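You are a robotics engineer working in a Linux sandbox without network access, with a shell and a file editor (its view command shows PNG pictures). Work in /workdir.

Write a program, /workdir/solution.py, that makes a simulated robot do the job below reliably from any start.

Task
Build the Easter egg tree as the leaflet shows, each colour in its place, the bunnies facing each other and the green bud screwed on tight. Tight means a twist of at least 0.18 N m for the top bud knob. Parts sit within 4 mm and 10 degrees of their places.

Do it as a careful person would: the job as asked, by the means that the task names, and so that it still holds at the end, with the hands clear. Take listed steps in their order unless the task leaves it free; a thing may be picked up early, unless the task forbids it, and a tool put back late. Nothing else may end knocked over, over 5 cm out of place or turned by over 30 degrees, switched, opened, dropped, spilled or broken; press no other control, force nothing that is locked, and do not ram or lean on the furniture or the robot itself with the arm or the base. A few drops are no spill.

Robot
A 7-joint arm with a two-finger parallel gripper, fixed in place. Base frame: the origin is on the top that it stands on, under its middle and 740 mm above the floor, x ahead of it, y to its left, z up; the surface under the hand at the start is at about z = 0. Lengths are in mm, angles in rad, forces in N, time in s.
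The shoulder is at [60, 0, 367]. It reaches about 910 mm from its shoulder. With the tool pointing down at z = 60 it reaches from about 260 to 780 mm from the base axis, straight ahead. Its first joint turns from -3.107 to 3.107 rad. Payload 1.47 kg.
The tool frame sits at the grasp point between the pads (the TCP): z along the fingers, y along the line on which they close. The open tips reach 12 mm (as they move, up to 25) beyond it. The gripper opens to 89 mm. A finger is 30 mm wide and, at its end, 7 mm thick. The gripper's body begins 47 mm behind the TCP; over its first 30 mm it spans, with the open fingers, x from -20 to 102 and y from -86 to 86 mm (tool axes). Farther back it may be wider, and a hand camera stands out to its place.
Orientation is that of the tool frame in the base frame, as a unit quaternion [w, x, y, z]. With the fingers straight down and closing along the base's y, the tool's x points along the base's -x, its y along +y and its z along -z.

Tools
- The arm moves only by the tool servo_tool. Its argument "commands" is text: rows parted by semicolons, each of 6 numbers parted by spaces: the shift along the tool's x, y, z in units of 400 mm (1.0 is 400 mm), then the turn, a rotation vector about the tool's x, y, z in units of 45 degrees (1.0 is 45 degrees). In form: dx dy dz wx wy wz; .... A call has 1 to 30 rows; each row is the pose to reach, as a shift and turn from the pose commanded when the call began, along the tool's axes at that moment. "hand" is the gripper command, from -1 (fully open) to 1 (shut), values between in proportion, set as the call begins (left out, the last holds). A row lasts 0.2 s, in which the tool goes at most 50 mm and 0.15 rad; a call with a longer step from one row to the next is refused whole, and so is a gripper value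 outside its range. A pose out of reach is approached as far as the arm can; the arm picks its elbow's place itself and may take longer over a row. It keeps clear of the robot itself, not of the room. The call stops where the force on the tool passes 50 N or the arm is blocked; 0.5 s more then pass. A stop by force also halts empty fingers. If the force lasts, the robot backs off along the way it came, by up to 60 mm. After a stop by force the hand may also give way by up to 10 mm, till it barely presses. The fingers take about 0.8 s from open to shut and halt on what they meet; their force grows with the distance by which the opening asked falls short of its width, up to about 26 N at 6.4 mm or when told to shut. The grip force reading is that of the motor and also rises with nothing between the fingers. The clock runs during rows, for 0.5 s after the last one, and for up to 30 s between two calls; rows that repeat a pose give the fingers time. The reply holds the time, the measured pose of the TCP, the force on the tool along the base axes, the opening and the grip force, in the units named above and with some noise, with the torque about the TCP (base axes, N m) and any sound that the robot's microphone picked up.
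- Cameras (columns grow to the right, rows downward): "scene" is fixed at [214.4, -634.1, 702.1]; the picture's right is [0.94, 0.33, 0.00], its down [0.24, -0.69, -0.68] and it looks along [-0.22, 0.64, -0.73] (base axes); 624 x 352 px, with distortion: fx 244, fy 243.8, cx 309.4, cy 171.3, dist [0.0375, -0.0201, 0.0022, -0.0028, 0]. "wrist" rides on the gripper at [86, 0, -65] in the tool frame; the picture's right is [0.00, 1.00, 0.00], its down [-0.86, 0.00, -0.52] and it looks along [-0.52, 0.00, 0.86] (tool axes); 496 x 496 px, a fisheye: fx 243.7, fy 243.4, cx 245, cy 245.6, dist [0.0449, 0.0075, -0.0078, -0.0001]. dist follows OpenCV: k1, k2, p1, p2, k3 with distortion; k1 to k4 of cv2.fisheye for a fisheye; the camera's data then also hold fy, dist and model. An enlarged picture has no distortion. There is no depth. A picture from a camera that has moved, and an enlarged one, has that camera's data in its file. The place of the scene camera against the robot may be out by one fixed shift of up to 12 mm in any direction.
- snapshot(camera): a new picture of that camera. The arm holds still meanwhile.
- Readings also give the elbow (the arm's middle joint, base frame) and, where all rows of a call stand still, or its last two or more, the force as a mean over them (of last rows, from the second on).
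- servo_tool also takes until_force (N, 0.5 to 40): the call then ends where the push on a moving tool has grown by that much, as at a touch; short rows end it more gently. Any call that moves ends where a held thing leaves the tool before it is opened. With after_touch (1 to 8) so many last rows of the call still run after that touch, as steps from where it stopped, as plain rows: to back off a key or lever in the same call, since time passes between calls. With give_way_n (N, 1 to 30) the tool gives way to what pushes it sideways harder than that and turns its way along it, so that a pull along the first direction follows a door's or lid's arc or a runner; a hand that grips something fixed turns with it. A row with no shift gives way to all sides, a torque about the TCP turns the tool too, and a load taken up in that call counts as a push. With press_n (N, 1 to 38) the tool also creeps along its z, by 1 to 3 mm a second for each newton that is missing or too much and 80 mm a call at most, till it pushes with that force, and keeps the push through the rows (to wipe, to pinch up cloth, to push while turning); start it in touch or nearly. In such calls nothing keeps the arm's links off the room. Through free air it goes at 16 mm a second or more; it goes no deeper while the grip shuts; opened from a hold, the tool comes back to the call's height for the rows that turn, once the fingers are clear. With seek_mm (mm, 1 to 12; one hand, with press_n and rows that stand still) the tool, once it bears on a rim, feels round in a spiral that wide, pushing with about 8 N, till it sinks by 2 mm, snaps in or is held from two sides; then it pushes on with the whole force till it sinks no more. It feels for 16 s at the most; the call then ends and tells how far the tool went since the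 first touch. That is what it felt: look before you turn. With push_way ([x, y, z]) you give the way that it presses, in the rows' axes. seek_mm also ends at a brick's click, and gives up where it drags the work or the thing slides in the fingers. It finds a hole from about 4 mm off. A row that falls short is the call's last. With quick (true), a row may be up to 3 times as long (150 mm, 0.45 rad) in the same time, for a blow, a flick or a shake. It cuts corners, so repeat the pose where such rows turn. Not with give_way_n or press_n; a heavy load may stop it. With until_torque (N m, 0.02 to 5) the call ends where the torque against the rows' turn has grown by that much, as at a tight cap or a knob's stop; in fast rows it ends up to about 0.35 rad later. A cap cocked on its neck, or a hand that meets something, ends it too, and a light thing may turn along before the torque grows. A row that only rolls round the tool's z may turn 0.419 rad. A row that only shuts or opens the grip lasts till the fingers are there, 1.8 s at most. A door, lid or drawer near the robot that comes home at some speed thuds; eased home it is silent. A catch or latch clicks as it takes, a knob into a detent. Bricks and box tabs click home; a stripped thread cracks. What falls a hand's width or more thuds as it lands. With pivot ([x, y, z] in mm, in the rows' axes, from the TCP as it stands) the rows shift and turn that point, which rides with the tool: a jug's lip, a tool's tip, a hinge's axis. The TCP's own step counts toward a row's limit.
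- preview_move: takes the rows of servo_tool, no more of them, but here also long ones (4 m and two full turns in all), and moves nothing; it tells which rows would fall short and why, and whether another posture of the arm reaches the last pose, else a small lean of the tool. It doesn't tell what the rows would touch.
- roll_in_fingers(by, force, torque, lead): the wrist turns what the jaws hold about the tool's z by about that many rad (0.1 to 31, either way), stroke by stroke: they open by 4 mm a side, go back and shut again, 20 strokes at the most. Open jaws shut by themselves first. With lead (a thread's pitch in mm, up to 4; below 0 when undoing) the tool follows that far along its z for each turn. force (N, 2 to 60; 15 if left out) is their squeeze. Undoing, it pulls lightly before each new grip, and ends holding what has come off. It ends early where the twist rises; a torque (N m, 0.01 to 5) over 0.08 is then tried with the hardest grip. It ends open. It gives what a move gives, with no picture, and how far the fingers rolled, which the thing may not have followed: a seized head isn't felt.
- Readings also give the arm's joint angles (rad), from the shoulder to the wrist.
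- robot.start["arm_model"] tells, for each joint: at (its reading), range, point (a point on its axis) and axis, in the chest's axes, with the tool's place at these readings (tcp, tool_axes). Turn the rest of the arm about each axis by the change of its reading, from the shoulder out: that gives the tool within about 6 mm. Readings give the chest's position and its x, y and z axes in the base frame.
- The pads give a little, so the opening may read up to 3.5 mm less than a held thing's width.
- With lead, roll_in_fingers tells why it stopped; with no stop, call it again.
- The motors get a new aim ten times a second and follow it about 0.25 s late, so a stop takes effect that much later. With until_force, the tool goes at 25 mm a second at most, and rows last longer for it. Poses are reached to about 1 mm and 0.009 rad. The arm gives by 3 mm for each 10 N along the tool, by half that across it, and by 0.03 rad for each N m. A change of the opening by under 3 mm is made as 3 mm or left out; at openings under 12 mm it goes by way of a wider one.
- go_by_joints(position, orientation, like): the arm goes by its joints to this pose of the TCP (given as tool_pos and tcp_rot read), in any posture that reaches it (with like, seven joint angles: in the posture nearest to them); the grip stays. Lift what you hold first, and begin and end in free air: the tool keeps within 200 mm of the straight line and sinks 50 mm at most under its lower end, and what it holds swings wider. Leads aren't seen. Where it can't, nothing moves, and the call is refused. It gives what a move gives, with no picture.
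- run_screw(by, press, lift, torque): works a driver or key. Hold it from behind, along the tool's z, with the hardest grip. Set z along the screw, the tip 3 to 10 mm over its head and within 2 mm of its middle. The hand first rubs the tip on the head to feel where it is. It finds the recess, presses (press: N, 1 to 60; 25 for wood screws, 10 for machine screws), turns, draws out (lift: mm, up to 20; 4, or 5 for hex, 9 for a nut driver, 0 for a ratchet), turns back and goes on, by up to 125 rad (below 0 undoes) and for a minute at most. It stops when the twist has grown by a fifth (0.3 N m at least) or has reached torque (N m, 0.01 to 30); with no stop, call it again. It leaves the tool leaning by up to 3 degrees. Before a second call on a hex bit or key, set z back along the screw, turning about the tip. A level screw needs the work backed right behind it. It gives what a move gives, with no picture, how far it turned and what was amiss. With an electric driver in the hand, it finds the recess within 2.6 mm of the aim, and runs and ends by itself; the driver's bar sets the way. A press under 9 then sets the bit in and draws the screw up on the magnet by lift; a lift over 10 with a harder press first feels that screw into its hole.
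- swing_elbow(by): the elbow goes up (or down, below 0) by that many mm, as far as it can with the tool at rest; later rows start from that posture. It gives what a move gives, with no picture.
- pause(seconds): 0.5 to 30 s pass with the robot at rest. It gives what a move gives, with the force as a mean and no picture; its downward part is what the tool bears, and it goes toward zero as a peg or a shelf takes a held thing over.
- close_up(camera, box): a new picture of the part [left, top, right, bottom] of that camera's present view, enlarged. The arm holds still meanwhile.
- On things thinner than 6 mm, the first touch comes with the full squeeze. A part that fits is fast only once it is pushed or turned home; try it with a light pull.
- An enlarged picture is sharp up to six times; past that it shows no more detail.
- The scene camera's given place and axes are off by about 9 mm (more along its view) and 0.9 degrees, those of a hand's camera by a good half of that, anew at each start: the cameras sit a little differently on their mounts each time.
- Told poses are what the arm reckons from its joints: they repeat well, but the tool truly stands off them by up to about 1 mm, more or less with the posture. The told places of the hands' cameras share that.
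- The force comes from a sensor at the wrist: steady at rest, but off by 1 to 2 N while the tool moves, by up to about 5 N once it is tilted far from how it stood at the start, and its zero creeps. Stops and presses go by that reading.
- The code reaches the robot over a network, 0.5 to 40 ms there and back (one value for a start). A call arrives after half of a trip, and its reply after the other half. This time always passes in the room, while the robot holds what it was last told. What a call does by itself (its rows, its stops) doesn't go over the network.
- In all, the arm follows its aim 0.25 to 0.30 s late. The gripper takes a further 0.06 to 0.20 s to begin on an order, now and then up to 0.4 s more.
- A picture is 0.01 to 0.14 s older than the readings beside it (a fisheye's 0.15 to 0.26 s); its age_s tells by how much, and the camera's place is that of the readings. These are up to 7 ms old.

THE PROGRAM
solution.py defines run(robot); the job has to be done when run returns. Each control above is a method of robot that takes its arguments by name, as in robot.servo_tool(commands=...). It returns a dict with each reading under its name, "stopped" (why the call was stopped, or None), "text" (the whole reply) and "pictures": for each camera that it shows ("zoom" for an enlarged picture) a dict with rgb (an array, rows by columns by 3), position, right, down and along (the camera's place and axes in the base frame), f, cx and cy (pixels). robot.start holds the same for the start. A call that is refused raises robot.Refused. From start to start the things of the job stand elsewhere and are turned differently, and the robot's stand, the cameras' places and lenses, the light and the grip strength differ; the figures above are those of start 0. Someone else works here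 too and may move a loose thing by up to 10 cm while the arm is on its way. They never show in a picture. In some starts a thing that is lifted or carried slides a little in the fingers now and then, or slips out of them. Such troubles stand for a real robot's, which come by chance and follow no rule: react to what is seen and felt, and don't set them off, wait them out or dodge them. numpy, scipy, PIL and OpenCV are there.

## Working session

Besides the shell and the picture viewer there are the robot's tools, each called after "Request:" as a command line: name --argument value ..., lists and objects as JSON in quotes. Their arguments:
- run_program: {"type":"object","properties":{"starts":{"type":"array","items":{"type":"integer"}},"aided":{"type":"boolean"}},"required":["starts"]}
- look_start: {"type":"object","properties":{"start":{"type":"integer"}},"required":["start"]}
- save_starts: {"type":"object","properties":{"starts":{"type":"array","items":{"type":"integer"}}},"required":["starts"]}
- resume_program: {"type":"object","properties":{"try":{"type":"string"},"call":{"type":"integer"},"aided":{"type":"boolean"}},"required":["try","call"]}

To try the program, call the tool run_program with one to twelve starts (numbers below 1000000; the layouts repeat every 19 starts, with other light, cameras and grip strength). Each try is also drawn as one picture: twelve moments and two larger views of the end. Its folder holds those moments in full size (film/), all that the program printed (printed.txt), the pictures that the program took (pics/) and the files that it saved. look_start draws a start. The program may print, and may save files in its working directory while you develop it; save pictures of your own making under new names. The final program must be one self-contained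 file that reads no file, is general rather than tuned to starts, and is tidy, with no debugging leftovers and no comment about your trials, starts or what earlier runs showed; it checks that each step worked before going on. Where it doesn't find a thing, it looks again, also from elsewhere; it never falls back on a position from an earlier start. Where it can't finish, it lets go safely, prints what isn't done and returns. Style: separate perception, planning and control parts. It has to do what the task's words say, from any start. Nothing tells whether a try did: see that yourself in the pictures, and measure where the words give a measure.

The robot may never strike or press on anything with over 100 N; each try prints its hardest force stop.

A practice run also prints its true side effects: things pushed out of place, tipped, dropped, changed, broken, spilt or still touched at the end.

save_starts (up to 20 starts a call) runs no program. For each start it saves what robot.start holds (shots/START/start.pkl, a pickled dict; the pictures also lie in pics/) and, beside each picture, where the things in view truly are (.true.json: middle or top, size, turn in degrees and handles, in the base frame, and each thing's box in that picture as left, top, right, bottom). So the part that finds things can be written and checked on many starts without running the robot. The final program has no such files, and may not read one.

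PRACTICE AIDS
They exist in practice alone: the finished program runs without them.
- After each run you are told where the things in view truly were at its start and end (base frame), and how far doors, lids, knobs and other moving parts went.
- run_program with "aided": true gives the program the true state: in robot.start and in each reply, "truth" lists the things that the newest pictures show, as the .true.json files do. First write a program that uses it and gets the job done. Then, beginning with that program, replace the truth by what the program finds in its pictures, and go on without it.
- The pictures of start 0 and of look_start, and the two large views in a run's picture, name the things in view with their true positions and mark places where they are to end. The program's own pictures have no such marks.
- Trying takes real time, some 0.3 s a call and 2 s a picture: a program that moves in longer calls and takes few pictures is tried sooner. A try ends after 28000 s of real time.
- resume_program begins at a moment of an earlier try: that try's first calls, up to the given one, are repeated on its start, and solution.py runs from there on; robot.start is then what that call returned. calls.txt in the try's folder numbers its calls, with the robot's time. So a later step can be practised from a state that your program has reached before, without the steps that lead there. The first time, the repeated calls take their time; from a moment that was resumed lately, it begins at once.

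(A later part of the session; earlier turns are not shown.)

View /workdir/tmp/a.png

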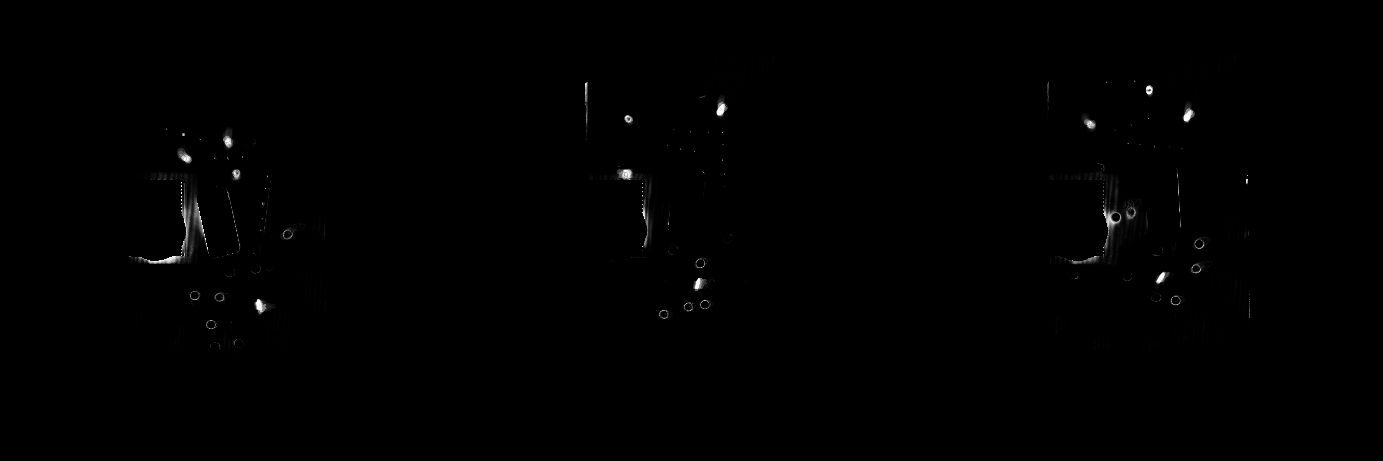

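```bash
cd /workdir && wc -l src/* && cat src/a_geometry.py src/b_kit.py
```

```text
   154 src/a_geometry.py
   188 src/b_kit.py
   708 src/c_perception.py
   458 src/d_planning.py
   207 src/e_control.py
   334 src/f_job.py
  2049 total
"""Builds the Easter egg tree with one arm and the camera on its hand.

Sections: geometry, the kit, perception, planning, control, and the job itself.
Lengths are in mm and angles in degrees unless a name says otherwise; poses are 4 x 4 matrices.
"""
import contextlib
import functools
import itertools
from dataclasses import dataclass, field

import cv2
import numpy as np
from scipy.spatial.transform import Rotation

# ======================================================================================
# Geometry
# ======================================================================================

inv = np.linalg.inv
norm = np.linalg.norm


def pose(position=(0, 0, 0), rotation=None):
    matrix = np.eye(4)
    matrix[:3, 3] = position
    if rotation is not None:
        matrix[:3, :3] = rotation
    return matrix


def shift(x=0.0, y=0.0, z=0.0):
    return pose((x, y, z))


def turn(axis, angle):
    i, j = {"x": (1, 2), "y": (2, 0), "z": (0, 1)}[axis]
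    matrix = np.eye(4)
    matrix[i, i] = matrix[j, j] = np.cos(np.radians(angle))
    matrix[j, i] = np.sin(np.radians(angle))
    matrix[i, j] = -matrix[j, i]
    return matrix


def from_vector(v):
    """The pose for a shift and a rotation vector (rad)."""
    return pose(v[:3], Rotation.from_rotvec(v[3:]).as_matrix())


def to_vector(matrix):
    return np.r_[matrix[:3, 3], Rotation.from_matrix(matrix[:3, :3]).as_rotvec()]


def apply(matrix, points):
    return np.asarray(points, float) @ matrix[:3, :3].T + matrix[:3, 3]


def unit(v):
    return v / (norm(v, axis=-1, keepdims=True) + 1e-12)


def wrap(angle):
    return (angle + 180) % 360 - 180


def heading(v):
    return np.degrees(np.arctan2(v[1], v[0]))


def angle_between(a, b):
    return np.degrees(np.arccos(np.clip(unit(a) @ unit(b), -1, 1)))


def circle(radius, centre=(0, 0), n=32):
    a = np.arange(n) * 2 * np.pi / n
    return np.c_[np.cos(a), np.sin(a)] * radius + centre


def rectangle(length, width, centre=(0, 0), corner=0.0):
    signs = np.array([[1, 1], [-1, 1], [-1, -1], [1, -1]])
    corners = signs * [length / 2 - corner, width / 2 - corner] + centre
    if not corner:
        return corners
    arcs = (np.arange(4)[:, None] + np.linspace(0, 1, 7)) * np.pi / 2
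    return (corners[:, None] + corner * np.dstack([np.cos(arcs), np.sin(arcs)])).reshape(-1, 2)


def ellipse(x, y, a, b, angle=0.0):
    return circle(1, n=28) * [a, b] @ turn("z", angle)[:2, :2].T + [x, y]


class Solid:
    """A convex piece of one colour, lofted through rings of equally many points; true to within tolerance."""

    def __init__(self, rings, colour=None, tolerance=0.12):
        rings = np.asarray(rings, float)
        count, n, _ = rings.shape
        self.colour, self.tolerance = colour, tolerance
        self.points = points = rings.reshape(-1, 3)
        self.centre = points.mean(0)
        self.radius = norm(points - self.centre, axis=1).max()
        ring, i = np.mgrid[:count, :n]
        this, after, before = ring * n + i, ring * n + (i + 1) % n, ring * n + (i - 1) % n
        sides = np.cross(points[after[1:]] - points[this[:-1]], points[this[1:]] - points[after[:-1]])
        cap = np.cross(rings[0], np.roll(rings[0], 1, 0)).sum(0)
        normals = unit(np.r_[sides.reshape(-1, 3), [cap, cap]])
        anchors = np.r_[points[this[:-1].ravel()], rings[[0, -1], 0]]
        self.normals = normals * np.sign(((anchors - self.centre) * normals).sum(1))[:, None]
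        self.offsets = (self.normals * anchors).sum(1)
        bottom, top = (count - 1) * n, (count - 1) * n + 1
        below, above = np.where(ring == 0, bottom, this - n), np.where(ring == count - 1, top, this)
        self.edges = np.r_[np.c_[this.ravel(), after.ravel()], np.c_[this[:-1].ravel(), this[1:].ravel()]]
        self.faces = np.r_[np.c_[below.ravel(), above.ravel()], np.c_[this[:-1].ravel(), before[:-1].ravel()]]

    def outline(self, eye):
        """The ends of the edges that bound the solid as it is seen from eye."""
        front = (self.normals @ eye > self.offsets)[self.faces]
        return self.points[self.edges[front[:, 0] != front[:, 1]]]

    def hides(self, eye, points, margin):
        """Which of the points lie in or behind the solid, grown by margin."""
        rays, to_centre = points - eye, self.centre - eye
        along = np.clip(rays @ to_centre / (rays * rays).sum(1), 0, 1)
        near = norm(along[:, None] * rays - to_centre, axis=1) < self.radius + 2 * margin
        if near.any():
            rate = rays[near] @ self.normals.T + 1e-9
            crossing = (self.offsets + margin - self.normals @ eye) / rate
            near[near] = np.where(rate < 0, crossing, 0).max(1) < np.where(rate > 0, crossing, 1).min(1).clip(max=1)
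        return near


class Rim:
    """The edge of an opening that is darker than the face round it; it faces +z, or -z with side -1."""

    colour, tolerance = None, 0.12

    def __init__(self, polygon, z, side=1):
        self.points = np.c_[polygon, np.full(len(polygon), z)]
        self.centre, self.side = self.points.mean(0), side

    def outline(self, eye):
        seen = self.side * unit(eye - self.centre)[2] > 0.15
        return np.stack([self.points, np.roll(self.points, 1, 0)], 1)[: len(self.points) * seen]


def prism(polygon, low, high, colour=None, bevel=0.0, frame=np.eye(4), tolerance=0.12):
    """A polygon drawn out along the z of frame, with bevelled edges if asked for."""
    middle, half = (polygon.max(0) + polygon.min(0)) / 2, np.ptp(polygon, axis=0) / 2
    levels = [(low, bevel), (low + bevel, 0), (high - bevel, 0), (high, bevel)] if bevel else [(low, 0), (high, 0)]
    rings = [np.c_[middle + (polygon - middle) * (1 - inset / half), np.full(len(polygon), z)] for z, inset in levels]
    return Solid(apply(frame, rings), colour, tolerance)


def lathe(profile, colour=None, centre=(0, 0), n=32, tolerance=0.12):
    return Solid([np.c_[circle(r, centre, n), np.full(n, z)] for r, z in profile], colour, tolerance)


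# ======================================================================================
# The kit, the leaflet's plan and the shape of the robot
# ======================================================================================

UPRIGHT = np.eye(4)
SIDEWAYS = turn("x", 90)  # draws a polygon in x and z out along y

STAND_TOP, POST_TOP, STUD_TOP = 22.0, 180.0, 194.0
POST = (0.0, 20.0)
SLOT_X, RECESS_X, FRONT_ROW_Y = 90.0, 43.0, -34.0
SOCKET_DEPTH = 8.0
BRANCH_THICKNESS, PEG_TOP = 12.0, 23.0
ROCKING = 2.5  # how far a branch tips to either side on the post till the bud clamps it
THREAD_LEAD, THREAD_LENGTH = 1.25, 8.0
PLACE_TOLERANCE, ANGLE_TOLERANCE, TIGHT_TORQUE = 4.0, 10.0, 0.18


@dataclass(eq=False)
class Block:
    """An upright box with rounded corners, in its own frame: what the planner keeps clear of."""

    frame: np.ndarray
    half: np.ndarray
    corner: float = 0.0


def block(length, width, low, high, centre=(0, 0), corner=0.0):
    return Block(shift(*centre, (low + high) / 2), np.array([length, width, high - low]) / 2, corner)


def column(radius, low, high, centre=(0, 0)):
    return block(2 * radius, 2 * radius, low, high, centre, radius)


@dataclass(eq=False)
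class Kind:
    """A kind of thing. Its frame has the origin under its middle, and z up as it stands."""

    name: str
    colour: str
    solids: list
    blocks: list = field(default_factory=list)
    rims: list = field(default_factory=list)
    period: float = 0.0  # the turn about z after which it is the same again; 0 if it is round
    lying: list = field(default_factory=list)  # the turns that lay it down in its other ways of resting

    def __post_init__(self):
        self.points = np.vstack([solid.points for solid in self.solids])
        self.centre = (self.points.max(0) + self.points.min(0)) / 2
        self.radius = norm(self.points - self.centre, axis=1).max()

    def resting(self, attitude):
        """The pose in which it rests in that attitude on z = 0, with its middle over the origin."""
        x, y, _ = apply(attitude, self.centre)
        return shift(-x, -y, -apply(attitude, self.points)[:, 2].min()) @ attitude


def egg_kind(colour):
    t = np.linspace(np.arccos(1 - 3.65 / 22.63), np.pi - 0.08, 18)
    z = -np.cos(t)
    profile = np.c_[16.1 * np.sin(t) * (1 - 0.14 * z - 0.02 * z * z), (z + 1) * 22.63 - 3.65]
    return Kind(colour + " egg", colour, [lathe(profile, colour)],
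                [column(16.2, 0, 31), column(11, 31, 41.5)], lying=[turn("y", 90)])


def sleeve_kind(name, height):
    wall = lathe([(12.5, 0), (14, 1.5), (14, height - 1.5), (12.5, height)], "brown")
    bore = [Rim(circle(9), height - 1.5), Rim(circle(9), 1.5, -1)]
    return Kind(name, "brown", [wall], [column(14, 0, height)], bore, lying=[turn("y", 90)])


def branch_kind(name, length, pegs):
    places = [(side * x, 0) for x in pegs for side in (-1, 1)]
    peg = [(3, BRANCH_THICKNESS), (3, PEG_TOP - 1.2), (2, PEG_TOP)]
    solids = [prism(rectangle(length, 28, corner=12), 0, BRANCH_THICKNESS, "white", bevel=0.6)]
    solids += [lathe(peg, "timber", place, 12) for place in places]
    blocks = [block(length, 28, 0, BRANCH_THICKNESS, corner=12)] + [column(3, 0, PEG_TOP, place) for place in places]
    return Kind(name, "white", solids, blocks, [Rim(rectangle(12.6, 12.6), BRANCH_THICKNESS)], period=180)


def bunny_kind(colour):
    pieces = [(rectangle(30, 14, (0, 7)), 7), (ellipse(-1.7, 25.7, 19.1, 16.4), 7), (ellipse(12.4, 42.5, 12.5, 9.4), 7),
              (ellipse(-20.25, 19.9, 5.4, 5.4), 4.75), (ellipse(3.25, 60.5, 3.8, 13.1, 20), 4.75),
              (ellipse(11.1, 62.7, 3.3, 12.6, -1), 4.75)]
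    solids = [prism(polygon, -half, half, colour, 1.1, SIDEWAYS, 0.25) for polygon, half in pieces]
    blocks = [block(30, 14, 0, 14), block(51, 14, 12, 52), block(20, 10, 52, 76, (4.5, 0))]
    return Kind(colour + " bunny", colour, solids, blocks, period=360, lying=[turn("x", 90), turn("x", -90)])


EGGS = {colour: egg_kind(colour) for colour in ("blue", "pink", "yellow", "purple")}
SHORT_SLEEVE, LONG_SLEEVE = sleeve_kind("short sleeve", 22), sleeve_kind("long sleeve", 50)
LONG_BRANCH = branch_kind("long branch", 250, (60, 108))
MEDIUM_BRANCH = branch_kind("medium branch", 176, (70,))
SHORT_BRANCH = branch_kind("short branch", 144, (56,))
BRANCHES = (LONG_BRANCH, MEDIUM_BRANCH, SHORT_BRANCH)
WHITE_BUNNY, BROWN_BUNNY = bunny_kind("white"), bunny_kind("brown")
TULIP = Kind(
    "tulip", "clay",
    [lathe([(11.9, 0), (12.73, 0.86), (13.66, 21.3)], "clay"), lathe([(16.1, 21.3), (16.1, 26)], "clay"),
     lathe([(2, 26), (2, 43)], None, n=8),
     lathe([(2.5, 43), (8.1, 47), (9.1, 53), (6.6, 61)], "red", n=12, tolerance=1)],
    [column(14, 0, 22), column(16, 22, 27), column(9, 27, 61)], lying=[turn("y", 81.5), turn("y", 103)])
BUD = Kind(
    "bud", "leaf",
    [lathe([(13, 0), (14, 1), (14, 16)], "leaf"),
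     lathe([(14, 16), (15.6, 22), (15.6, 32), (11, 41.4), (1.5, 52.2)], "leaf")],
    [column(15.6, 0, 40), column(10, 40, 52)], [Rim(circle(4), 0.5, -1)], lying=[turn("y", 88)])
STAND = Kind(
    "stand", "green",
    [prism(rectangle(259.6, 119.6, corner=20), 2, STAND_TOP, "green", bevel=0.3),
     prism(rectangle(12, 12, POST, 0.9), STAND_TOP, POST_TOP, "timber"),
     lathe([(4, POST_TOP), (4, STUD_TOP - 1), (3, STUD_TOP)], "white", POST, 16)],
    [block(260, 120, 0, STAND_TOP, corner=20), block(12, 12, 0, POST_TOP, POST), column(4, 0, STUD_TOP, POST)],
    [Rim(polygon, STAND_TOP) for side in (-1, 1) for polygon in
     (rectangle(32, 16.1, (side * SLOT_X, FRONT_ROW_Y)), circle(14.05, (side * RECESS_X, FRONT_ROW_Y)))],
    period=360)


LEAFLET_FACE = shift(0, -103, 0) @ turn("x", -26.4)
LEAFLET = Kind(
    "leaflet", "white",
    [prism(rectangle(420, 2), 0, 297, "white", frame=LEAFLET_FACE), prism(rectangle(420, 190, (0, -8)), 0, 2, "white")],
    [Block(LEAFLET_FACE @ shift(0, 50, 148), np.array([215, 55, 154])), block(430, 120, 0, 272, (0, 80))], period=360)

FIRST_AXIS, POLE = np.array([60.0, 0.0, 0.0]), (-110.0, 170.0)
ROBOT_BASE = Kind(
    "robot base", "dark",
    [prism(rectangle(277, 348, (0.5, 44)), 72, 100), lathe([(114, 0), (114, 72)], None, n=24),
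     lathe([(66, 100), (52, 420)], None, FIRST_AXIS[:2], 16), lathe([(45, 100), (30, 420)], None, POLE, 12)],
    [block(275, 346, 72, 100, (0.5, 44)), column(112, 0, 72), column(64, 100, 112, FIRST_AXIS[:2]),
     column(48, 100, 420, FIRST_AXIS[:2]), column(40, 100, 900, POLE)])

CAMERA_MOUNT = pose((86.3, 0, -64.5), np.array([[0, 1, 0], [-0.8559, 0, -0.5172], [-0.5172, 0, 0.8559]]).T)
WIDEST_GAP = 88.8


def fingertip(gap):
    """How far the fingertips reach beyond the tool's origin."""
    return np.sqrt(55**2 - (gap / 2 - 9) ** 2) - 29.7


def fingers_kind(gap):
    """The fingers as the camera sees them; the links and the housing, without colour, only hide things."""
    tip, solids = fingertip(gap), []
    for side in (-1, 1):
        inner, frame = gap / 2, turn("x", -90) if side > 0 else turn("z", 180) @ turn("x", -90)
        solids += [prism(rectangle(29.2, 37.3, (0, 19.6 - tip), 2.6), inner, inner + 2, "dark", frame=frame),
                   prism(rectangle(32.2, 40, (0, 20 - tip), 3.7), inner + 2, inner + 6.95, "dark", frame=frame),
                   prism(rectangle(34, 26, (0, 33 - tip)), inner + 2, inner + 14, frame=frame),
                   prism(rectangle(44, 50, (0, 60 - tip)), inner - 2, inner + 50, frame=frame)]
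    solids.append(prism(rectangle(56, 130, (4, 0)), -70, -44))
    return Kind("fingers", "dark", solids)


@dataclass(eq=False)
class Step:
    """One part of the leaflet: its place in the stand's frame, how far it slides in, and the step that it rests on."""

    kind: Kind
    seat: np.ndarray
    depth: float
    support: "Step" = None

    @property
    def on_post(self):
        return np.allclose(self.seat[:2, 3], POST)


def leaflet_steps():
    steps = [Step(TULIP, shift(side * RECESS_X, FRONT_ROW_Y, STAND_TOP - SOCKET_DEPTH), SOCKET_DEPTH) for side in (-1, 1)]
    steps += [Step(kind, shift(side * SLOT_X, FRONT_ROW_Y, STAND_TOP - SOCKET_DEPTH) @ turn("z", 90 + 90 * side), SOCKET_DEPTH)
              for kind, side in ((WHITE_BUNNY, -1), (BROWN_BUNNY, 1))]
    height = STAND_TOP
    tiers = [(SHORT_SLEEVE, LONG_BRANCH, 0, {"pink": 60, "blue": 108}),
             (LONG_SLEEVE, MEDIUM_BRANCH, 90, {"yellow": 70}), (LONG_SLEEVE, SHORT_BRANCH, 0, {"purple": 56})]
    for sleeve, kind, angle, eggs in tiers:
        steps.append(Step(sleeve, shift(*POST, height), STUD_TOP - height))
        height += np.ptp(sleeve.points[:, 2])
        branch = Step(kind, shift(*POST, height) @ turn("z", angle), STUD_TOP - height)
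        steps.append(branch)
        height += BRANCH_THICKNESS
        if kind is SHORT_BRANCH:
            steps.append(Step(BUD, shift(*POST, height), STUD_TOP - height))
        steps += [Step(EGGS[colour], branch.seat @ shift(side * x, 0, BRANCH_THICKNESS), PEG_TOP - BRANCH_THICKNESS, branch)
                  for colour, x in eggs.items() for side in (-1, 1)]
    return steps
```

```bash
cd /workdir && cat src/c_perception.py
```

```text
# ======================================================================================
# Perception
# ======================================================================================

# Each colour: log(R/G) and log(B/G) against the table's wood, their spread, and the range of its log brightness.
COLOURS = {
    "wood": (0.0, 0.0, 0.035, -0.8, 0.6), "timber": (0.15, -0.18, 0.035, -0.7, 0.4),
    "brown": (0.24, -0.17, 0.06, -2.0, -0.4), "clay": (0.44, -0.18, 0.06, -1.3, 0.2),
    "red": (1.05, 0.2, 0.17, -1.6, 0.2), "white": (-0.1, 0.21, 0.04, -0.7, 1.0),
    "green": (-0.38, -0.24, 0.06, -1.4, 0.4), "leaf": (-0.66, -0.3, 0.08, -1.8, 0.2),
    "blue": (-0.54, 0.5, 0.11, -1.2, 0.6), "purple": (0.1, 0.7, 0.1, -1.2, 0.6),
    "pink": (0.36, 0.37, 0.08, -1.0, 0.6), "yellow": (0.02, -0.75, 0.12, -1.2, 0.5),
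    "dark": (-0.08, 0.15, 0.1, -5.0, -1.2),
}
COLOUR_INDEX = {name: i for i, name in enumerate(COLOURS)}
COLOUR_TABLE = np.array(list(COLOURS.values()), np.float32).T
MOUNT_SPREAD = [6, 6, 6, 0.5, 0.5, 0.5]
LOOKALIKES = {"brown": ["timber"], "timber": ["brown"], "clay": ["red"], "green": ["leaf"], "leaf": ["green"]}


@dataclass(eq=False)
class Thing:
    """A thing of some kind at a pose: in the base frame, or in the tool's frame if it is in the hand."""

    kind: Kind
    pose: np.ndarray
    in_hand: bool = False

    @property
    def centre(self):
        return apply(self.pose, self.kind.centre)

    @property
    def upright(self):
        return self.pose[2, 2] > 0.9


def log_colour(rgb):
    logs = np.log(np.maximum(rgb, 0) + 3)
    return logs[..., 0] - logs[..., 1], logs[..., 2] - logs[..., 1], logs.mean(-1)


def wood_colour(images):
    """The log colour of the table in these pictures, or None where too little of it shows."""
    u, v, light = log_colour(np.concatenate([image[::3, ::3].reshape(-1, 3) for image in images]).astype(np.float32))
    wood = (u > 0.02) & (u < 0.25) & (v < -0.16) & (v > -0.42) & (light > 4.1)
    return np.array([np.median(channel[wood]) for channel in (u, v, light)]) if wood.mean() > 0.04 else None


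class Camera:
    """What is known of the hand camera: the error of its mount and the colour of the table's wood."""

    def __init__(self):
        self.error, self.calibrated = np.eye(4), False
        self.wood = np.array([0.13, -0.27, 4.8])

    @property
    def mount(self):
        return CAMERA_MOUNT @ self.error


class View:
    """A picture of the hand camera, with the pose of the hand that took it, its fingers and what they held."""

    def __init__(self, camera, picture, gap, held=None):
        self.camera, self.picture, self.gap = camera, picture, gap
        self.hand = [Thing(fingers_kind(gap), UPRIGHT, True)] + ([held] if held else [])
        left, _, right = np.linalg.svd(np.c_[picture["right"], picture["down"], picture["along"]])
        self.tool = pose(picture["position"], left @ right) @ inv(CAMERA_MOUNT)
        self.place = tuple(np.round(np.asarray(picture["position"]) / 2))
        self.image = cv2.GaussianBlur(picture["rgb"].astype(np.float32), (0, 0), 0.7)
        self.size, self.wide = np.array(self.image.shape[1::-1]), picture.get("model") == "fisheye"
        wood = wood_colour([self.image])
        self.wood_light = camera.wood[2] if wood is None else wood[2]

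    def sees(self, thing):
        """The pose of a thing in the camera's frame."""
        return inv(self.camera.mount if thing.in_hand else self.tool @ self.camera.mount) @ thing.pose

    def pixels(self, points):
        return project(self.picture, points)

    def contains(self, pixels, border):
        inside = ((pixels > border) & (pixels < self.size - 1 - border)).all(-1)
        if self.wide:
            inside &= norm(pixels - self.size / 2, axis=-1) < 0.53 * self.size[0]
        return inside

    def shares(self, rgb):
        """For each pixel, how likely each of the colours is."""
        u, v, light = (channel[..., None] for channel in log_colour(rgb))
        mean_u, mean_v, spread, darkest, brightest = COLOUR_TABLE
        variance = spread**2 + (1.5 * np.exp(-light)) ** 2
        light = light - np.float32(self.wood_light)
        u, v = u - np.float32(self.camera.wood[0]), v - np.float32(self.camera.wood[1])
        misfit = np.sqrt(((u - mean_u) ** 2 + (v - mean_v) ** 2) / (variance + 0.05**2)
                         + (light - np.clip(light, darkest, brightest)) ** 2 / 0.2**2)
        likelihood = np.exp(-2.5 * (misfit - misfit.min(-1, keepdims=True)))
        return likelihood / likelihood.sum(-1, keepdims=True)

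    def colours(self):
        return self.shares(self.image).astype(np.float16)


def project(picture, points):
    """The pixels of points that are given in the camera's frame."""
    if picture.get("model") == "fisheye":
        off_axis = np.hypot(points[..., 0], points[..., 1]) + 1e-9
        angle = np.arctan2(off_axis, points[..., 2]).clip(max=1.5)
        plane = points[..., :2] * (angle * np.polyval([*picture["dist"][3::-1], 1], angle**2) / off_axis)[..., None]
    else:
        plane = points[..., :2] / np.maximum(points[..., 2:], 1.0)
    return plane * [picture["f"], picture.get("fy", picture["f"])] + [picture["cx"], picture["cy"]]


def share_of(shares, colour, shaded=False):
    """The share of a colour and of those that pass for it; in the shade, brown and leaf green look just dark."""
    names = [colour, *LOOKALIKES.get(colour, [])] + ["dark"] * (shaded and colour in ("brown", "leaf"))
    return sum(shares[..., COLOUR_INDEX[name]] for name in names)


def sample(image, pixels, how=cv2.INTER_LINEAR):
    pixels = pixels.astype(np.float32)
    return cv2.remap(image, pixels[..., 0], pixels[..., 1], how, borderMode=cv2.BORDER_REPLICATE)


def hidden(view, points, things, margin):
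    """Which points, given in the camera's frame, one of the things covers."""
    covered = np.zeros(len(points), bool)
    directions = unit(points)
    for thing in things:
        frame = view.sees(thing)
        centre = apply(frame, thing.kind.centre)
        near = ~covered & (norm(np.cross(directions, centre), axis=1) < thing.kind.radius + 2 * margin)
        if near.any():
            back = inv(frame)
            local = apply(back, points[near])
            covered[near] = np.any([solid.hides(back[:3, 3], local, margin) for solid in thing.kind.solids], 0)
    return covered


# ---- Fitting models to the edges in pictures ----------------------------------------------------


class Guess:
    """A thing whose pose is to be fitted. spread: how far it may be off along and about the axes of frame."""

    def __init__(self, thing, spread, frame=None, views=None):
        self.thing, self.first, self.views = thing, thing.pose, views
        self.frame = pose(thing.centre) if frame is None else frame
        self.spread = np.r_[spread[:3], np.radians(spread[3:])]
        self.tally = {}  # for each view: how many points of its outline lie on edges, and of how many

    def support(self, views=None):
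        """The share of its outline that lies on edges of the pictures."""
        good, sought = np.sum([(0, 0)] + [self.tally.get(view, (0, 0)) for view in views or self.tally], 0)
        return good / max(sought, 15)

    def move(self, change):
        self.thing.pose = self.frame @ from_vector(change) @ inv(self.frame) @ self.first


def outline_samples(view, thing, others, spacing):
    """Points on the visible outline of a thing: (piece, points in its frame, pixels, outward normals)."""
    frame = view.sees(thing)
    eye = inv(frame)[:3, 3]
    for piece in [solid for solid in thing.kind.solids if solid.colour] + thing.kind.rims:
        ends = piece.outline(eye)
        ends = ends[(apply(frame, ends)[..., 2] > 15).all(1)]
        if not len(ends):
            continue
        lengths = norm(np.diff(view.pixels(apply(frame, ends)), axis=1)[:, 0], axis=1).clip(1e-6, 3000)
        total = np.cumsum(lengths)
        at = np.arange(spacing / 2, total[-1], spacing)
        edge = np.searchsorted(total, at)
        way = ends[edge, 1] - ends[edge, 0]
        points = ends[edge, 1] - ((total[edge] - at) / lengths[edge])[:, None] * way
        pixels = view.pixels(apply(frame, points))
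        keep = view.contains(pixels, 8)
        for solid in thing.kind.solids:
            if solid is not piece and isinstance(piece, Solid) and keep.any():
                keep[keep] = ~solid.hides(eye, points[keep], 0.25)
        if keep.any():
            keep[keep] = ~hidden(view, apply(frame, points[keep]), others, 0.6)
        if keep.any():
            points, pixels, way = points[keep], pixels[keep], unit(way[keep])
            normals = unit(view.pixels(apply(frame, points + 0.1 * way)) - pixels)[:, ::-1] * [1, -1]
            inward = view.pixels(apply(frame, points + 0.1 * unit(piece.centre - points))) - pixels
            yield piece, points, pixels, -normals * np.sign((normals * inward).sum(1))[:, None]


def find_edges(view, colour, pixels, normals, reach):
    """Along each normal, the offset to the edge where that colour ends (None: where a dark opening ends)."""
    steps = np.arange(-np.ceil(reach.max()) - 4, np.ceil(reach.max()) + 4.1, 0.5)
    lines = pixels[:, None] + steps[:, None] * normals[:, None]
    across = 1.5 * (normals[:, ::-1] * [1, -1])[:, None]
    profile = sum(sample(view.image, lines + k * across, cv2.INTER_CUBIC) for k in (-1, 0, 1)) / 3
    slope = profile[:, 10:-6] - profile[:, 6:-10]
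    strength = norm(slope, axis=2)
    contrast = strength / (profile[:, 8:-8].mean(2) + 25)
    if colour:
        shares = view.shares(profile)
        fits = np.max([(share[:, :-16] + share[:, 4:-12] - share[:, 12:-4] - share[:, 16:]) / 2
                       for share in (share_of(shares, colour, True), -0.7 * shares[..., COLOUR_INDEX["wood"]])], 0)
        fits = np.maximum(fits, 0.3 * (contrast > 0.2))
    else:
        fits = (slope.sum(2) > 0) * 1.0
    steps = steps[8:-8]
    usable = (fits > 0.25) & (contrast > 0.05) & (abs(steps) <= reach[:, None])
    usable[:, 1:-1] &= (strength[:, 1:-1] >= strength[:, :-2]) & (strength[:, 1:-1] > strength[:, 2:])
    usable[:, [0, -1]] = False
    score = usable * fits * np.sqrt(contrast) * np.exp(-((steps / reach[:, None]) ** 2))
    row, best = np.arange(len(pixels)), score.argmax(1).clip(1, len(steps) - 2)
    left, peak, right = (strength[row, best + k] for k in (-1, 0, 1))
    return steps[best] + 0.25 * (left - right) / np.minimum(left - 2 * peak + right, -1e-6), usable[row, best]


def pixel_rates(view, points, normals):
    """How far the pixels go along their normals for each mm that the points go along the camera's axes."""
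    here = view.pixels(points)
    return np.stack([((view.pixels(points + 0.01 * axis) - here) * normals).sum(1) / 0.01 for axis in np.eye(3)], 1)


def match_outline(view, thing, others, reach):
    """The outline's points, the edges found for them within reach (mm), and how many were looked for."""
    found, sought = [], 0
    for piece, points, pixels, normals in outline_samples(view, thing, others, 6):
        scale = norm(pixel_rates(view, apply(view.sees(thing), points), normals), axis=1)
        offsets, ok = find_edges(view, piece.colour, pixels, normals, (max(reach, 2 * piece.tolerance) * scale).clip(2.5, 45))
        found.append(np.c_[points, pixels + offsets[:, None] * normals, normals, np.full(len(ok), piece.tolerance)][ok])
        sought += len(points)
    return np.vstack(found) if found else np.zeros((0, 8)), sought


def fit(guesses, views, around=(), reaches=(4, 2, 1, 0.6), mount_spread=None):
    """Moves the guessed things, and the camera's mount if it has a spread, till outlines lie on edges.

    Each place from which pictures were taken may be a little off as well, as the arm's told poses are.
    """
    camera, first_error = views[0].camera, views[0].camera.error
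    places = sorted({view.place for view in views})
    arm_spread = np.r_[[0.25] * 3, np.radians([0.05] * 3)] * (1 if len(places) > 1 else 1e-3)
    spreads = [guess.spread for guess in guesses] + [arm_spread] * len(places)
    spreads.append(np.full(6, 1e-7) if mount_spread is None else np.r_[mount_spread[:3], np.radians(mount_spread[3:])])
    prior = 1 / np.concatenate(spreads) ** 2
    state = np.zeros((len(spreads), 6))
    for reach in reaches:
        matches = []
        for (g, guess), view in itertools.product(enumerate(guesses), views):
            if guess.views is None or view in guess.views:
                others = [thing for thing in (*around, *view.hand) if thing is not guess.thing]
                place = len(guesses) + places.index(view.place)
                matches.append((g, place, view, *match_outline(view, guess.thing, others, reach)))
        for _ in range(4):
            curvature, gradient = np.diag(prior), prior * state.ravel()
            for g, place, view, found, sought in matches:
                guesses[g].tally[view] = 0, sought
                if not len(found):
                    continue
                thing = guesses[g].thing
                frame = view.sees(thing) if thing.in_hand else from_vector(state[place]) @ view.sees(thing)
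                points = apply(frame, found[:, :3])
                rates = pixel_rates(view, points, found[:, 5:7])
                scale = norm(rates, axis=1)
                misses = ((view.pixels(points) - found[:, 3:5]) * found[:, 5:7]).sum(1) / scale
                rates /= scale[:, None]
                noise = np.hypot(0.4 / scale, found[:, 7])
                guesses[g].tally[view] = (abs(misses) < 3 * noise).sum(), sought
                noise = np.maximum(noise, reach / 4)
                weights = min(1, 60 / sought) / (noise**2 + misses**2)
                to_guess = inv(guesses[g].frame) @ thing.pose @ inv(frame)
                turned = rates @ to_guess[:3, :3].T
                jacobian = np.zeros((len(points), len(spreads), 6))
                jacobian[:, g] = np.c_[turned, np.cross(apply(to_guess, points) - state[g, :3], turned)]
                jacobian[:, -1] = -np.c_[rates, np.cross(points, rates)]
                jacobian[:, place] = 0 if thing.in_hand else -jacobian[:, -1]
                jacobian = jacobian.reshape(len(points), -1)
                curvature = curvature + jacobian.T @ (weights[:, None] * jacobian)
                gradient = gradient + jacobian.T @ (weights * misses)
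            state -= np.linalg.solve(curvature, gradient).reshape(-1, 6)
            for guess, change in zip(guesses, state):
                guess.move(change)
            camera.error = first_error @ from_vector(state[-1])


# ---- Finding things by their silhouettes --------------------------------------------------------


def paint(canvas, pixels, value):
    """Fills the convex hull of the pixels."""
    hull = cv2.convexHull(np.clip(pixels, -3000, 3000).astype(np.float32))
    cv2.fillConvexPoly(canvas, np.round(hull * 16).astype(np.int32), value, cv2.LINE_8, 4)


def ground_grid(centre, cells, cell):
< truncated lines 299-429 >
...ude is UPRIGHT else 360
        tried = {angle: attempt(attitude, angle) for angle in np.arange(0, period, step)}
        best = max(tried, key=lambda angle: tried[angle].area)
        for centre in {best, (best + 180) % 360} & set(tried):
            finer = [attempt(attitude, centre + k * step / 3) for k in (-1, 1) if len(tried) > 1]
            found.append(max([tried[centre], *finer], key=lambda match: match.area))
    return sorted(found, key=lambda match: -match.area)


def blobs(evidence, colour):
    """The centres and radii of the patches of a colour on the table, the largest first."""
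    _, labels, stats, _ = cv2.connectedComponentsWithStats((overhead_map(evidence, colour) > 0.4).astype(np.uint8))
    order = [i for i in np.argsort(-stats[:, cv2.CC_STAT_AREA]) if i and stats[i, cv2.CC_STAT_AREA] >= 8]
    return [cv2.minEnclosingCircle(PLAN[labels == i][:, :2].astype(np.float32)) for i in order[:12]]


@dataclass(eq=False)
class Table:
    frame: np.ndarray
    half: np.ndarray

    def margin(self, points):
        """How far inside the table's edge the points are."""
        return (self.half - abs(apply(inv(self.frame), points)[..., :2])).min(-1)


def find_table(evidence):
    """The rectangle round the well-lit wood."""
    grid, wood, weights = ground_grid((300, 0, 0), 200, 6), 0, 0
    for each in evidence:
        lit = each.view.image.mean(2) > 0.55 * np.exp(each.view.wood_light)
        share, telling = each.read(each.share("wood") * lit, each.pixels(grid))
        wood, weights = wood + share, weights + telling
    mask = cv2.morphologyEx((wood > 0.7 * weights.clip(1)).astype(np.uint8), cv2.MORPH_OPEN, np.ones((9, 9), np.uint8))
    count, labels, stats, _ = cv2.connectedComponentsWithStats(mask)
    points = grid[np.isin(labels, [i for i in range(1, count) if stats[i, cv2.CC_STAT_AREA] > 1500])]
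    if not len(points):
        return None
    angle = cv2.minAreaRect(points[:, :2].astype(np.float32))[2]
    bounds = {a: np.percentile(apply(turn("z", -a), points)[:, :2], [0.5, 99.5], axis=0)
              for a in angle + np.arange(-4, 4.1, 0.5)}
    angle = min(bounds, key=lambda a: np.ptp(bounds[a], axis=0).prod())
    return Table(turn("z", angle) @ shift(*bounds[angle].mean(0)), np.ptp(bounds[angle], axis=0) / 2 + 4)


def find_large(evidence, kind):
    """The stand or the leaflet, roughly: the best match on the largest patches of its colour."""
    found = [match for centre, radius in blobs(evidence, kind.colour)[:2] if radius > 50
             for match in matches(evidence, kind, (*centre, 0), 100, 5)[:1]]
    best = max(found, key=lambda match: match.area, default=None)
    if best is None or best.fill < 0.3:
        return None
    return Thing(kind, matches(evidence, kind, (*best.pose[:2, 3], 0), 20, 3)[0].pose)


def find_parts(evidence, kinds, floor, confirm):
    """Loose parts of the listed kinds: again and again the match that explains most, if the edges bear it out.

    floor gives the height of the ground at a place; confirm fits a thing to the edges and returns its support.
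    """
    found = []
    for colour in dict.fromkeys(kind.colour for kind in sorted(kinds, key=lambda kind: -kind.radius)):
        wanted, tried = [kind for kind in kinds if kind.colour == colour], {}
        while wanted:
            options = []
            for (centre, radius), kind in itertools.product(blobs(evidence, colour), dict.fromkeys(wanted)):
                key = (kind, *np.round([*centre, radius]))
                if key not in tried and radius > 0.25 * kind.radius:
                    play = min(100, 15 + max(0, radius - 0.8 * kind.radius) + max(0, kind.radius - radius) * 0.6)
                    cell = 2.5 if max(play, kind.radius) > 60 else 1.5
                    tried[key] = [match for match in matches(evidence, kind, (*centre, floor(centre)), play, cell)
                                  if match.fill > 0.35 and match.area > 150]
                options += [key] if tried.get(key) else []
            if not options:
                break
            key = max(options, key=lambda key: tried[key][0].area)
            rivals = [(match.area, Thing(match.kind, match.pose)) for match in tried[key]
                      if match.area > 0.7 * tried[key][0].area]
            rivals = [(confirm(thing), area * (1 if thing.upright else 0.85), thing) for area, thing in rivals]
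            support, _, thing = max(rivals, key=lambda rival: rival[0] * rival[1])
            tried[key] = []
            if support > 0.5:
                found.append(thing)
                wanted.remove(thing.kind)
                for each in evidence:
                    each.cover(thing, 1)
                tried = {key: value for key, value in tried.items()
                         if norm(np.array(key[1:3]) - thing.centre[:2]) > key[3] + thing.kind.radius}
    return found


# ---- The scene ----------------------------------------------------------------------------------


def presence(view, thing, others):
    """The share of a thing's visible bulk that shows its colour; None if too little of it is in view."""
    solids = [solid for solid in thing.kind.solids if solid.colour == thing.kind.colour]
    points = np.vstack([solid.centre + scale * (solid.points[::3] - solid.centre) for solid in solids for scale in (0.3, 0.7)])
    points = apply(view.sees(thing), points)
    pixels = view.pixels(points)
    seen = view.contains(pixels, 2) & (points[:, 2] > 10)
    seen[seen] = ~hidden(view, points[seen], [*others, *view.hand], 1.0)
    if seen.mean() < 0.15:
        return None
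    return share_of(view.shares(sample(view.image, pixels[seen][None])), thing.kind.colour, True).mean()


def levelled(thing):
    """The pose of a lying round part, turned about its own axis so that its y is level."""
    if thing.upright or thing.kind.period:
        return thing.pose
    axis = thing.pose[:3, 2]
    side = unit(np.cross([0, 0, 1], axis))
    return pose(thing.pose[:3, 3], np.c_[np.cross(side, axis), side, axis])


class Scene:
    """Where everything is believed to be: the loose parts, and for each step that is done its part."""

    def __init__(self):
        self.base = Thing(ROBOT_BASE, UPRIGHT)
        self.table = self.leaflet = self.stand = None
        self.loose, self.built = [], {}

    def fixtures(self):
        return [thing for thing in (self.leaflet, self.stand, *self.built.values()) if thing]

    def things(self, without=None):
        return [thing for thing in self.fixtures() + self.loose if thing is not without]

    def occluders(self):
        return [self.base, *self.things()]

    def seat(self, step):
        if step.support:
            return self.built[step.support].pose @ inv(step.support.seat) @ step.seat
        return self.stand.pose @ step.seat

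    def floor(self, place):
        """The height of what a loose part at that place rests on."""
        x, y, _ = apply(inv(self.stand.pose), (*place, 0))
        return STAND_TOP if abs(x) < 125 and abs(y) < 55 else 0.0

    def move_stand(self, frame):
        """Gives the stand a new pose and takes the built parts along."""
        for thing in self.built.values():
            thing.pose = frame @ inv(self.stand.pose) @ thing.pose
        self.stand = Thing(STAND, frame)

    def find_fixtures(self, views):
        """Finds the table, the leaflet and the stand in views of the whole workplace; returns whether it did."""
        camera, wide = views[0].camera, [view for view in views if view.wide]
        self.table = self.table if camera.calibrated else find_table([Evidence(view, [self.base]) for view in wide])
        evidence = [Evidence(view, [self.base], self.table) for view in wide]
        self.leaflet = find_large(evidence, LEAFLET) or self.leaflet
        if camera.calibrated and self.track_stand(views, 4) > 0.65:
            return True
        stand = find_large(evidence, STAND)
        if not (self.table and stand and self.leaflet):
            return False
        options, first_error = [], camera.error
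        for angle in (0, 180):
            guess, camera.error = Guess(Thing(STAND, stand.pose @ turn("z", angle)), [8, 8, 1, 0.1, 0.1, 3]), first_error
            fit([guess], views, [self.base], (12, 8, 5, 3, 2), None if camera.calibrated else MOUNT_SPREAD)
            options.append((guess.support(), guess.thing.pose, camera.error))
        support, frame, camera.error = max(options, key=lambda option: option[0])
        if support > 0.45:
            self.move_stand(frame)
        return support > 0.45

    def calibrate(self, stand_views, finger_views):
        """Finds the error of the camera's mount from how it sees the stand and the fingers."""
        guesses = [Guess(view.hand[0], [0.3, 0.1, 0.3, 0.2, 0.2, 0.2], views=[view]) for view in finger_views]
        guesses.append(Guess(self.stand, [8, 8, 1, 0.1, 0.1, 3], views=stand_views))
        fit(guesses, stand_views + finger_views, self.occluders(), (8, 5, 3, 2, 1, 0.6), MOUNT_SPREAD)
        return min(guesses[-1].support([view]) for view in stand_views) > 0.5

    def find_loose(self, views, kinds):
        """Finds the parts of these kinds that lie about."""
        fit([Guess(self.leaflet, [15, 15, 0.5, 0.1, 0.1, 4])], [view for view in views if view.wide],
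            [self.base, self.stand], (20, 10, 5, 3))
        evidence = [Evidence(view, [self.base, *self.fixtures()], self.table) for view in views]

        def confirm(part):
            sharpest = sorted(evidence, key=lambda each: -each.sharpness(part.centre))[:5]
            return self.locate(part, [each.view for each in sharpest], 4).support()

        self.loose = []
        self.loose = find_parts(evidence, kinds, self.floor, confirm)

    def locate(self, part, views, reach):
        """Fits a loose part that is at most about reach off."""
        lean, spin = (0.2, 5 if part.kind.period else 0.01) if part.upright else (3, 5)
        guess = Guess(part, [reach, reach, 1 if part.upright else 1.5, lean, lean, spin])
        fit([guess], views, self.occluders(), [r for r in (6, 4, 2) if r <= reach] + [1.2, 0.7])
        part.pose = levelled(part)
        return guess

    def track_stand(self, views, reach):
        """Fits the stand anew; returns its support."""
        guess = Guess(Thing(STAND, self.stand.pose), [reach, reach, 0.5, 0.08, 0.08, reach / 2], self.stand.pose @ shift(*POST, 80))
        fit([guess], views, [self.base, *self.things(self.stand)], [r for r in (5, 3) if r <= 1.5 * reach] + [1.5, 0.7])
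        if guess.support() > 0.4:
            self.move_stand(guess.thing.pose)
        return guess.support()

    def track_branch(self, step, views):
        """Fits a built branch, which may have tipped to either side on the post; returns its support."""
        branch, options = self.built[step], []
        seat = self.seat(step)
        level = seat @ turn("z", heading((inv(seat) @ branch.pose)[:2, 0])) @ shift(0, 0, BRANCH_THICKNESS / 2)
        for angle in (0, -ROCKING, ROCKING):
            self.place_branch(step, level @ turn("y", angle) @ shift(0, 0, -BRANCH_THICKNESS / 2))
            guess = Guess(branch, [0.6, 0.6, 0.7, 0.8, 0.8, 2], level)
            fit([guess], views, self.occluders(), (4, 2, 1.2, 0.7))
            options.append((guess.support(), branch.pose))
        support, frame = max(options, key=lambda option: option[0])
        self.place_branch(step, frame)
        return support

    def place_branch(self, step, frame):
        """Gives a built branch a new pose and takes its eggs along."""
        self.built[step].pose = frame
        for other, egg in self.built.items():
            if other.support is step:
                egg.pose = self.seat(other)

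    def track_held(self, held, views, play):
        """Fits the part in the hand within play; it counts as having slid only if that fits clearly better."""
        tool, first = views[-1].tool, held.pose
        level = pose((0, 0, fingertip(views[-1].gap) - 12), tool[:3, :3].T) @ turn("z", heading(tool[:3, 1]) - 90)

        def attempt(spread, reaches, handicap, slide=UPRIGHT):
            held.pose = level @ slide @ inv(level) @ first
            guess = Guess(held, spread, level)
            fit([guess], views, self.occluders(), reaches)
            return guess.support() - handicap, held.pose

        options = [attempt(play * np.array([1, 0.7, 1, 2, 2, 1.5]), (1.2, 0.7), 0),
                   attempt([1, 0.3, 4, 1, 5, 0.6], (6, 3, 1.5, 0.7), 0.1)]
        if max(support for support, _ in options) < 0.6:
            options += [attempt([1.5, 0.3, 3, 1, 6, 0.6], (4, 2, 1.2, 0.7), 0.13, shift(0, 0, -drop) @ turn("y", angle))
                        for drop in (0, 5, 10) for angle in (-25, -12, 0, 12, 25)]
        support, frame = max(options, key=lambda option: option[0])
        held.pose = frame if support > 0.4 else first
        return support

    def sits(self, step, views):
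        """Whether the views show a built part at its place; None if they show too little of that place."""
        seat, others = self.seat(step), [self.base, *self.things(self.built[step])]
        part = Thing(step.kind, seat)
        shares = [share for view in views if (share := presence(view, part, others)) is not None]
        if not shares or np.median(shares) < 0.35:
            return False if shares else None
        guess = Guess(part, [1.5, 1.5, 3, 2.5, 2.5, 2.5 if part.kind.period else 0.01])
        fit([guess], views, others, (6, 3, 1.5, 0.8))
        if guess.support() < 0.4:
            return None
        miss = part.centre - apply(seat, part.kind.centre)
        if step.support:
            play = norm(step.seat[:2, 3] - POST) * np.radians(ROCKING)
            miss[2] = max(0, abs((inv(self.stand.pose @ step.seat) @ part.pose)[2, 3]) - play)
        return bool(norm(miss) < PLACE_TOLERANCE and np.degrees(norm(to_vector(inv(seat) @ part.pose)[3:])) < ANGLE_TOLERANCE)

    def doubts(self, views):
        """The built steps that the views do not show as done. What is on the post is proved by the part on top."""
        for step in self.built:
            if step.kind in BRANCHES:
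                self.track_branch(step, views)
        topmost = [step for step in self.built if step.on_post][-1:]
        return [step for step in self.built if (not step.on_post or step in topmost) and self.sits(step, views) is False]

    def intruded(self, view, place):
        """Whether the view shows colours near a place that no known thing accounts for."""
        evidence = Evidence(view, [], self.table)
        for thing in self.occluders():
            evidence.cover(thing, 9)
        bare = evidence.shares[..., [COLOUR_INDEX[name] for name in ("wood", "timber", "dark")]].sum(-1).astype(np.float32)
        strange, _ = evidence.read(1 - bare, evidence.pixels(ground_grid((*place[:2], 10), 45, 2)))
        return cv2.erode((strange > 0.7).astype(np.uint8), np.ones((6, 6), np.uint8), borderValue=0).any()
```

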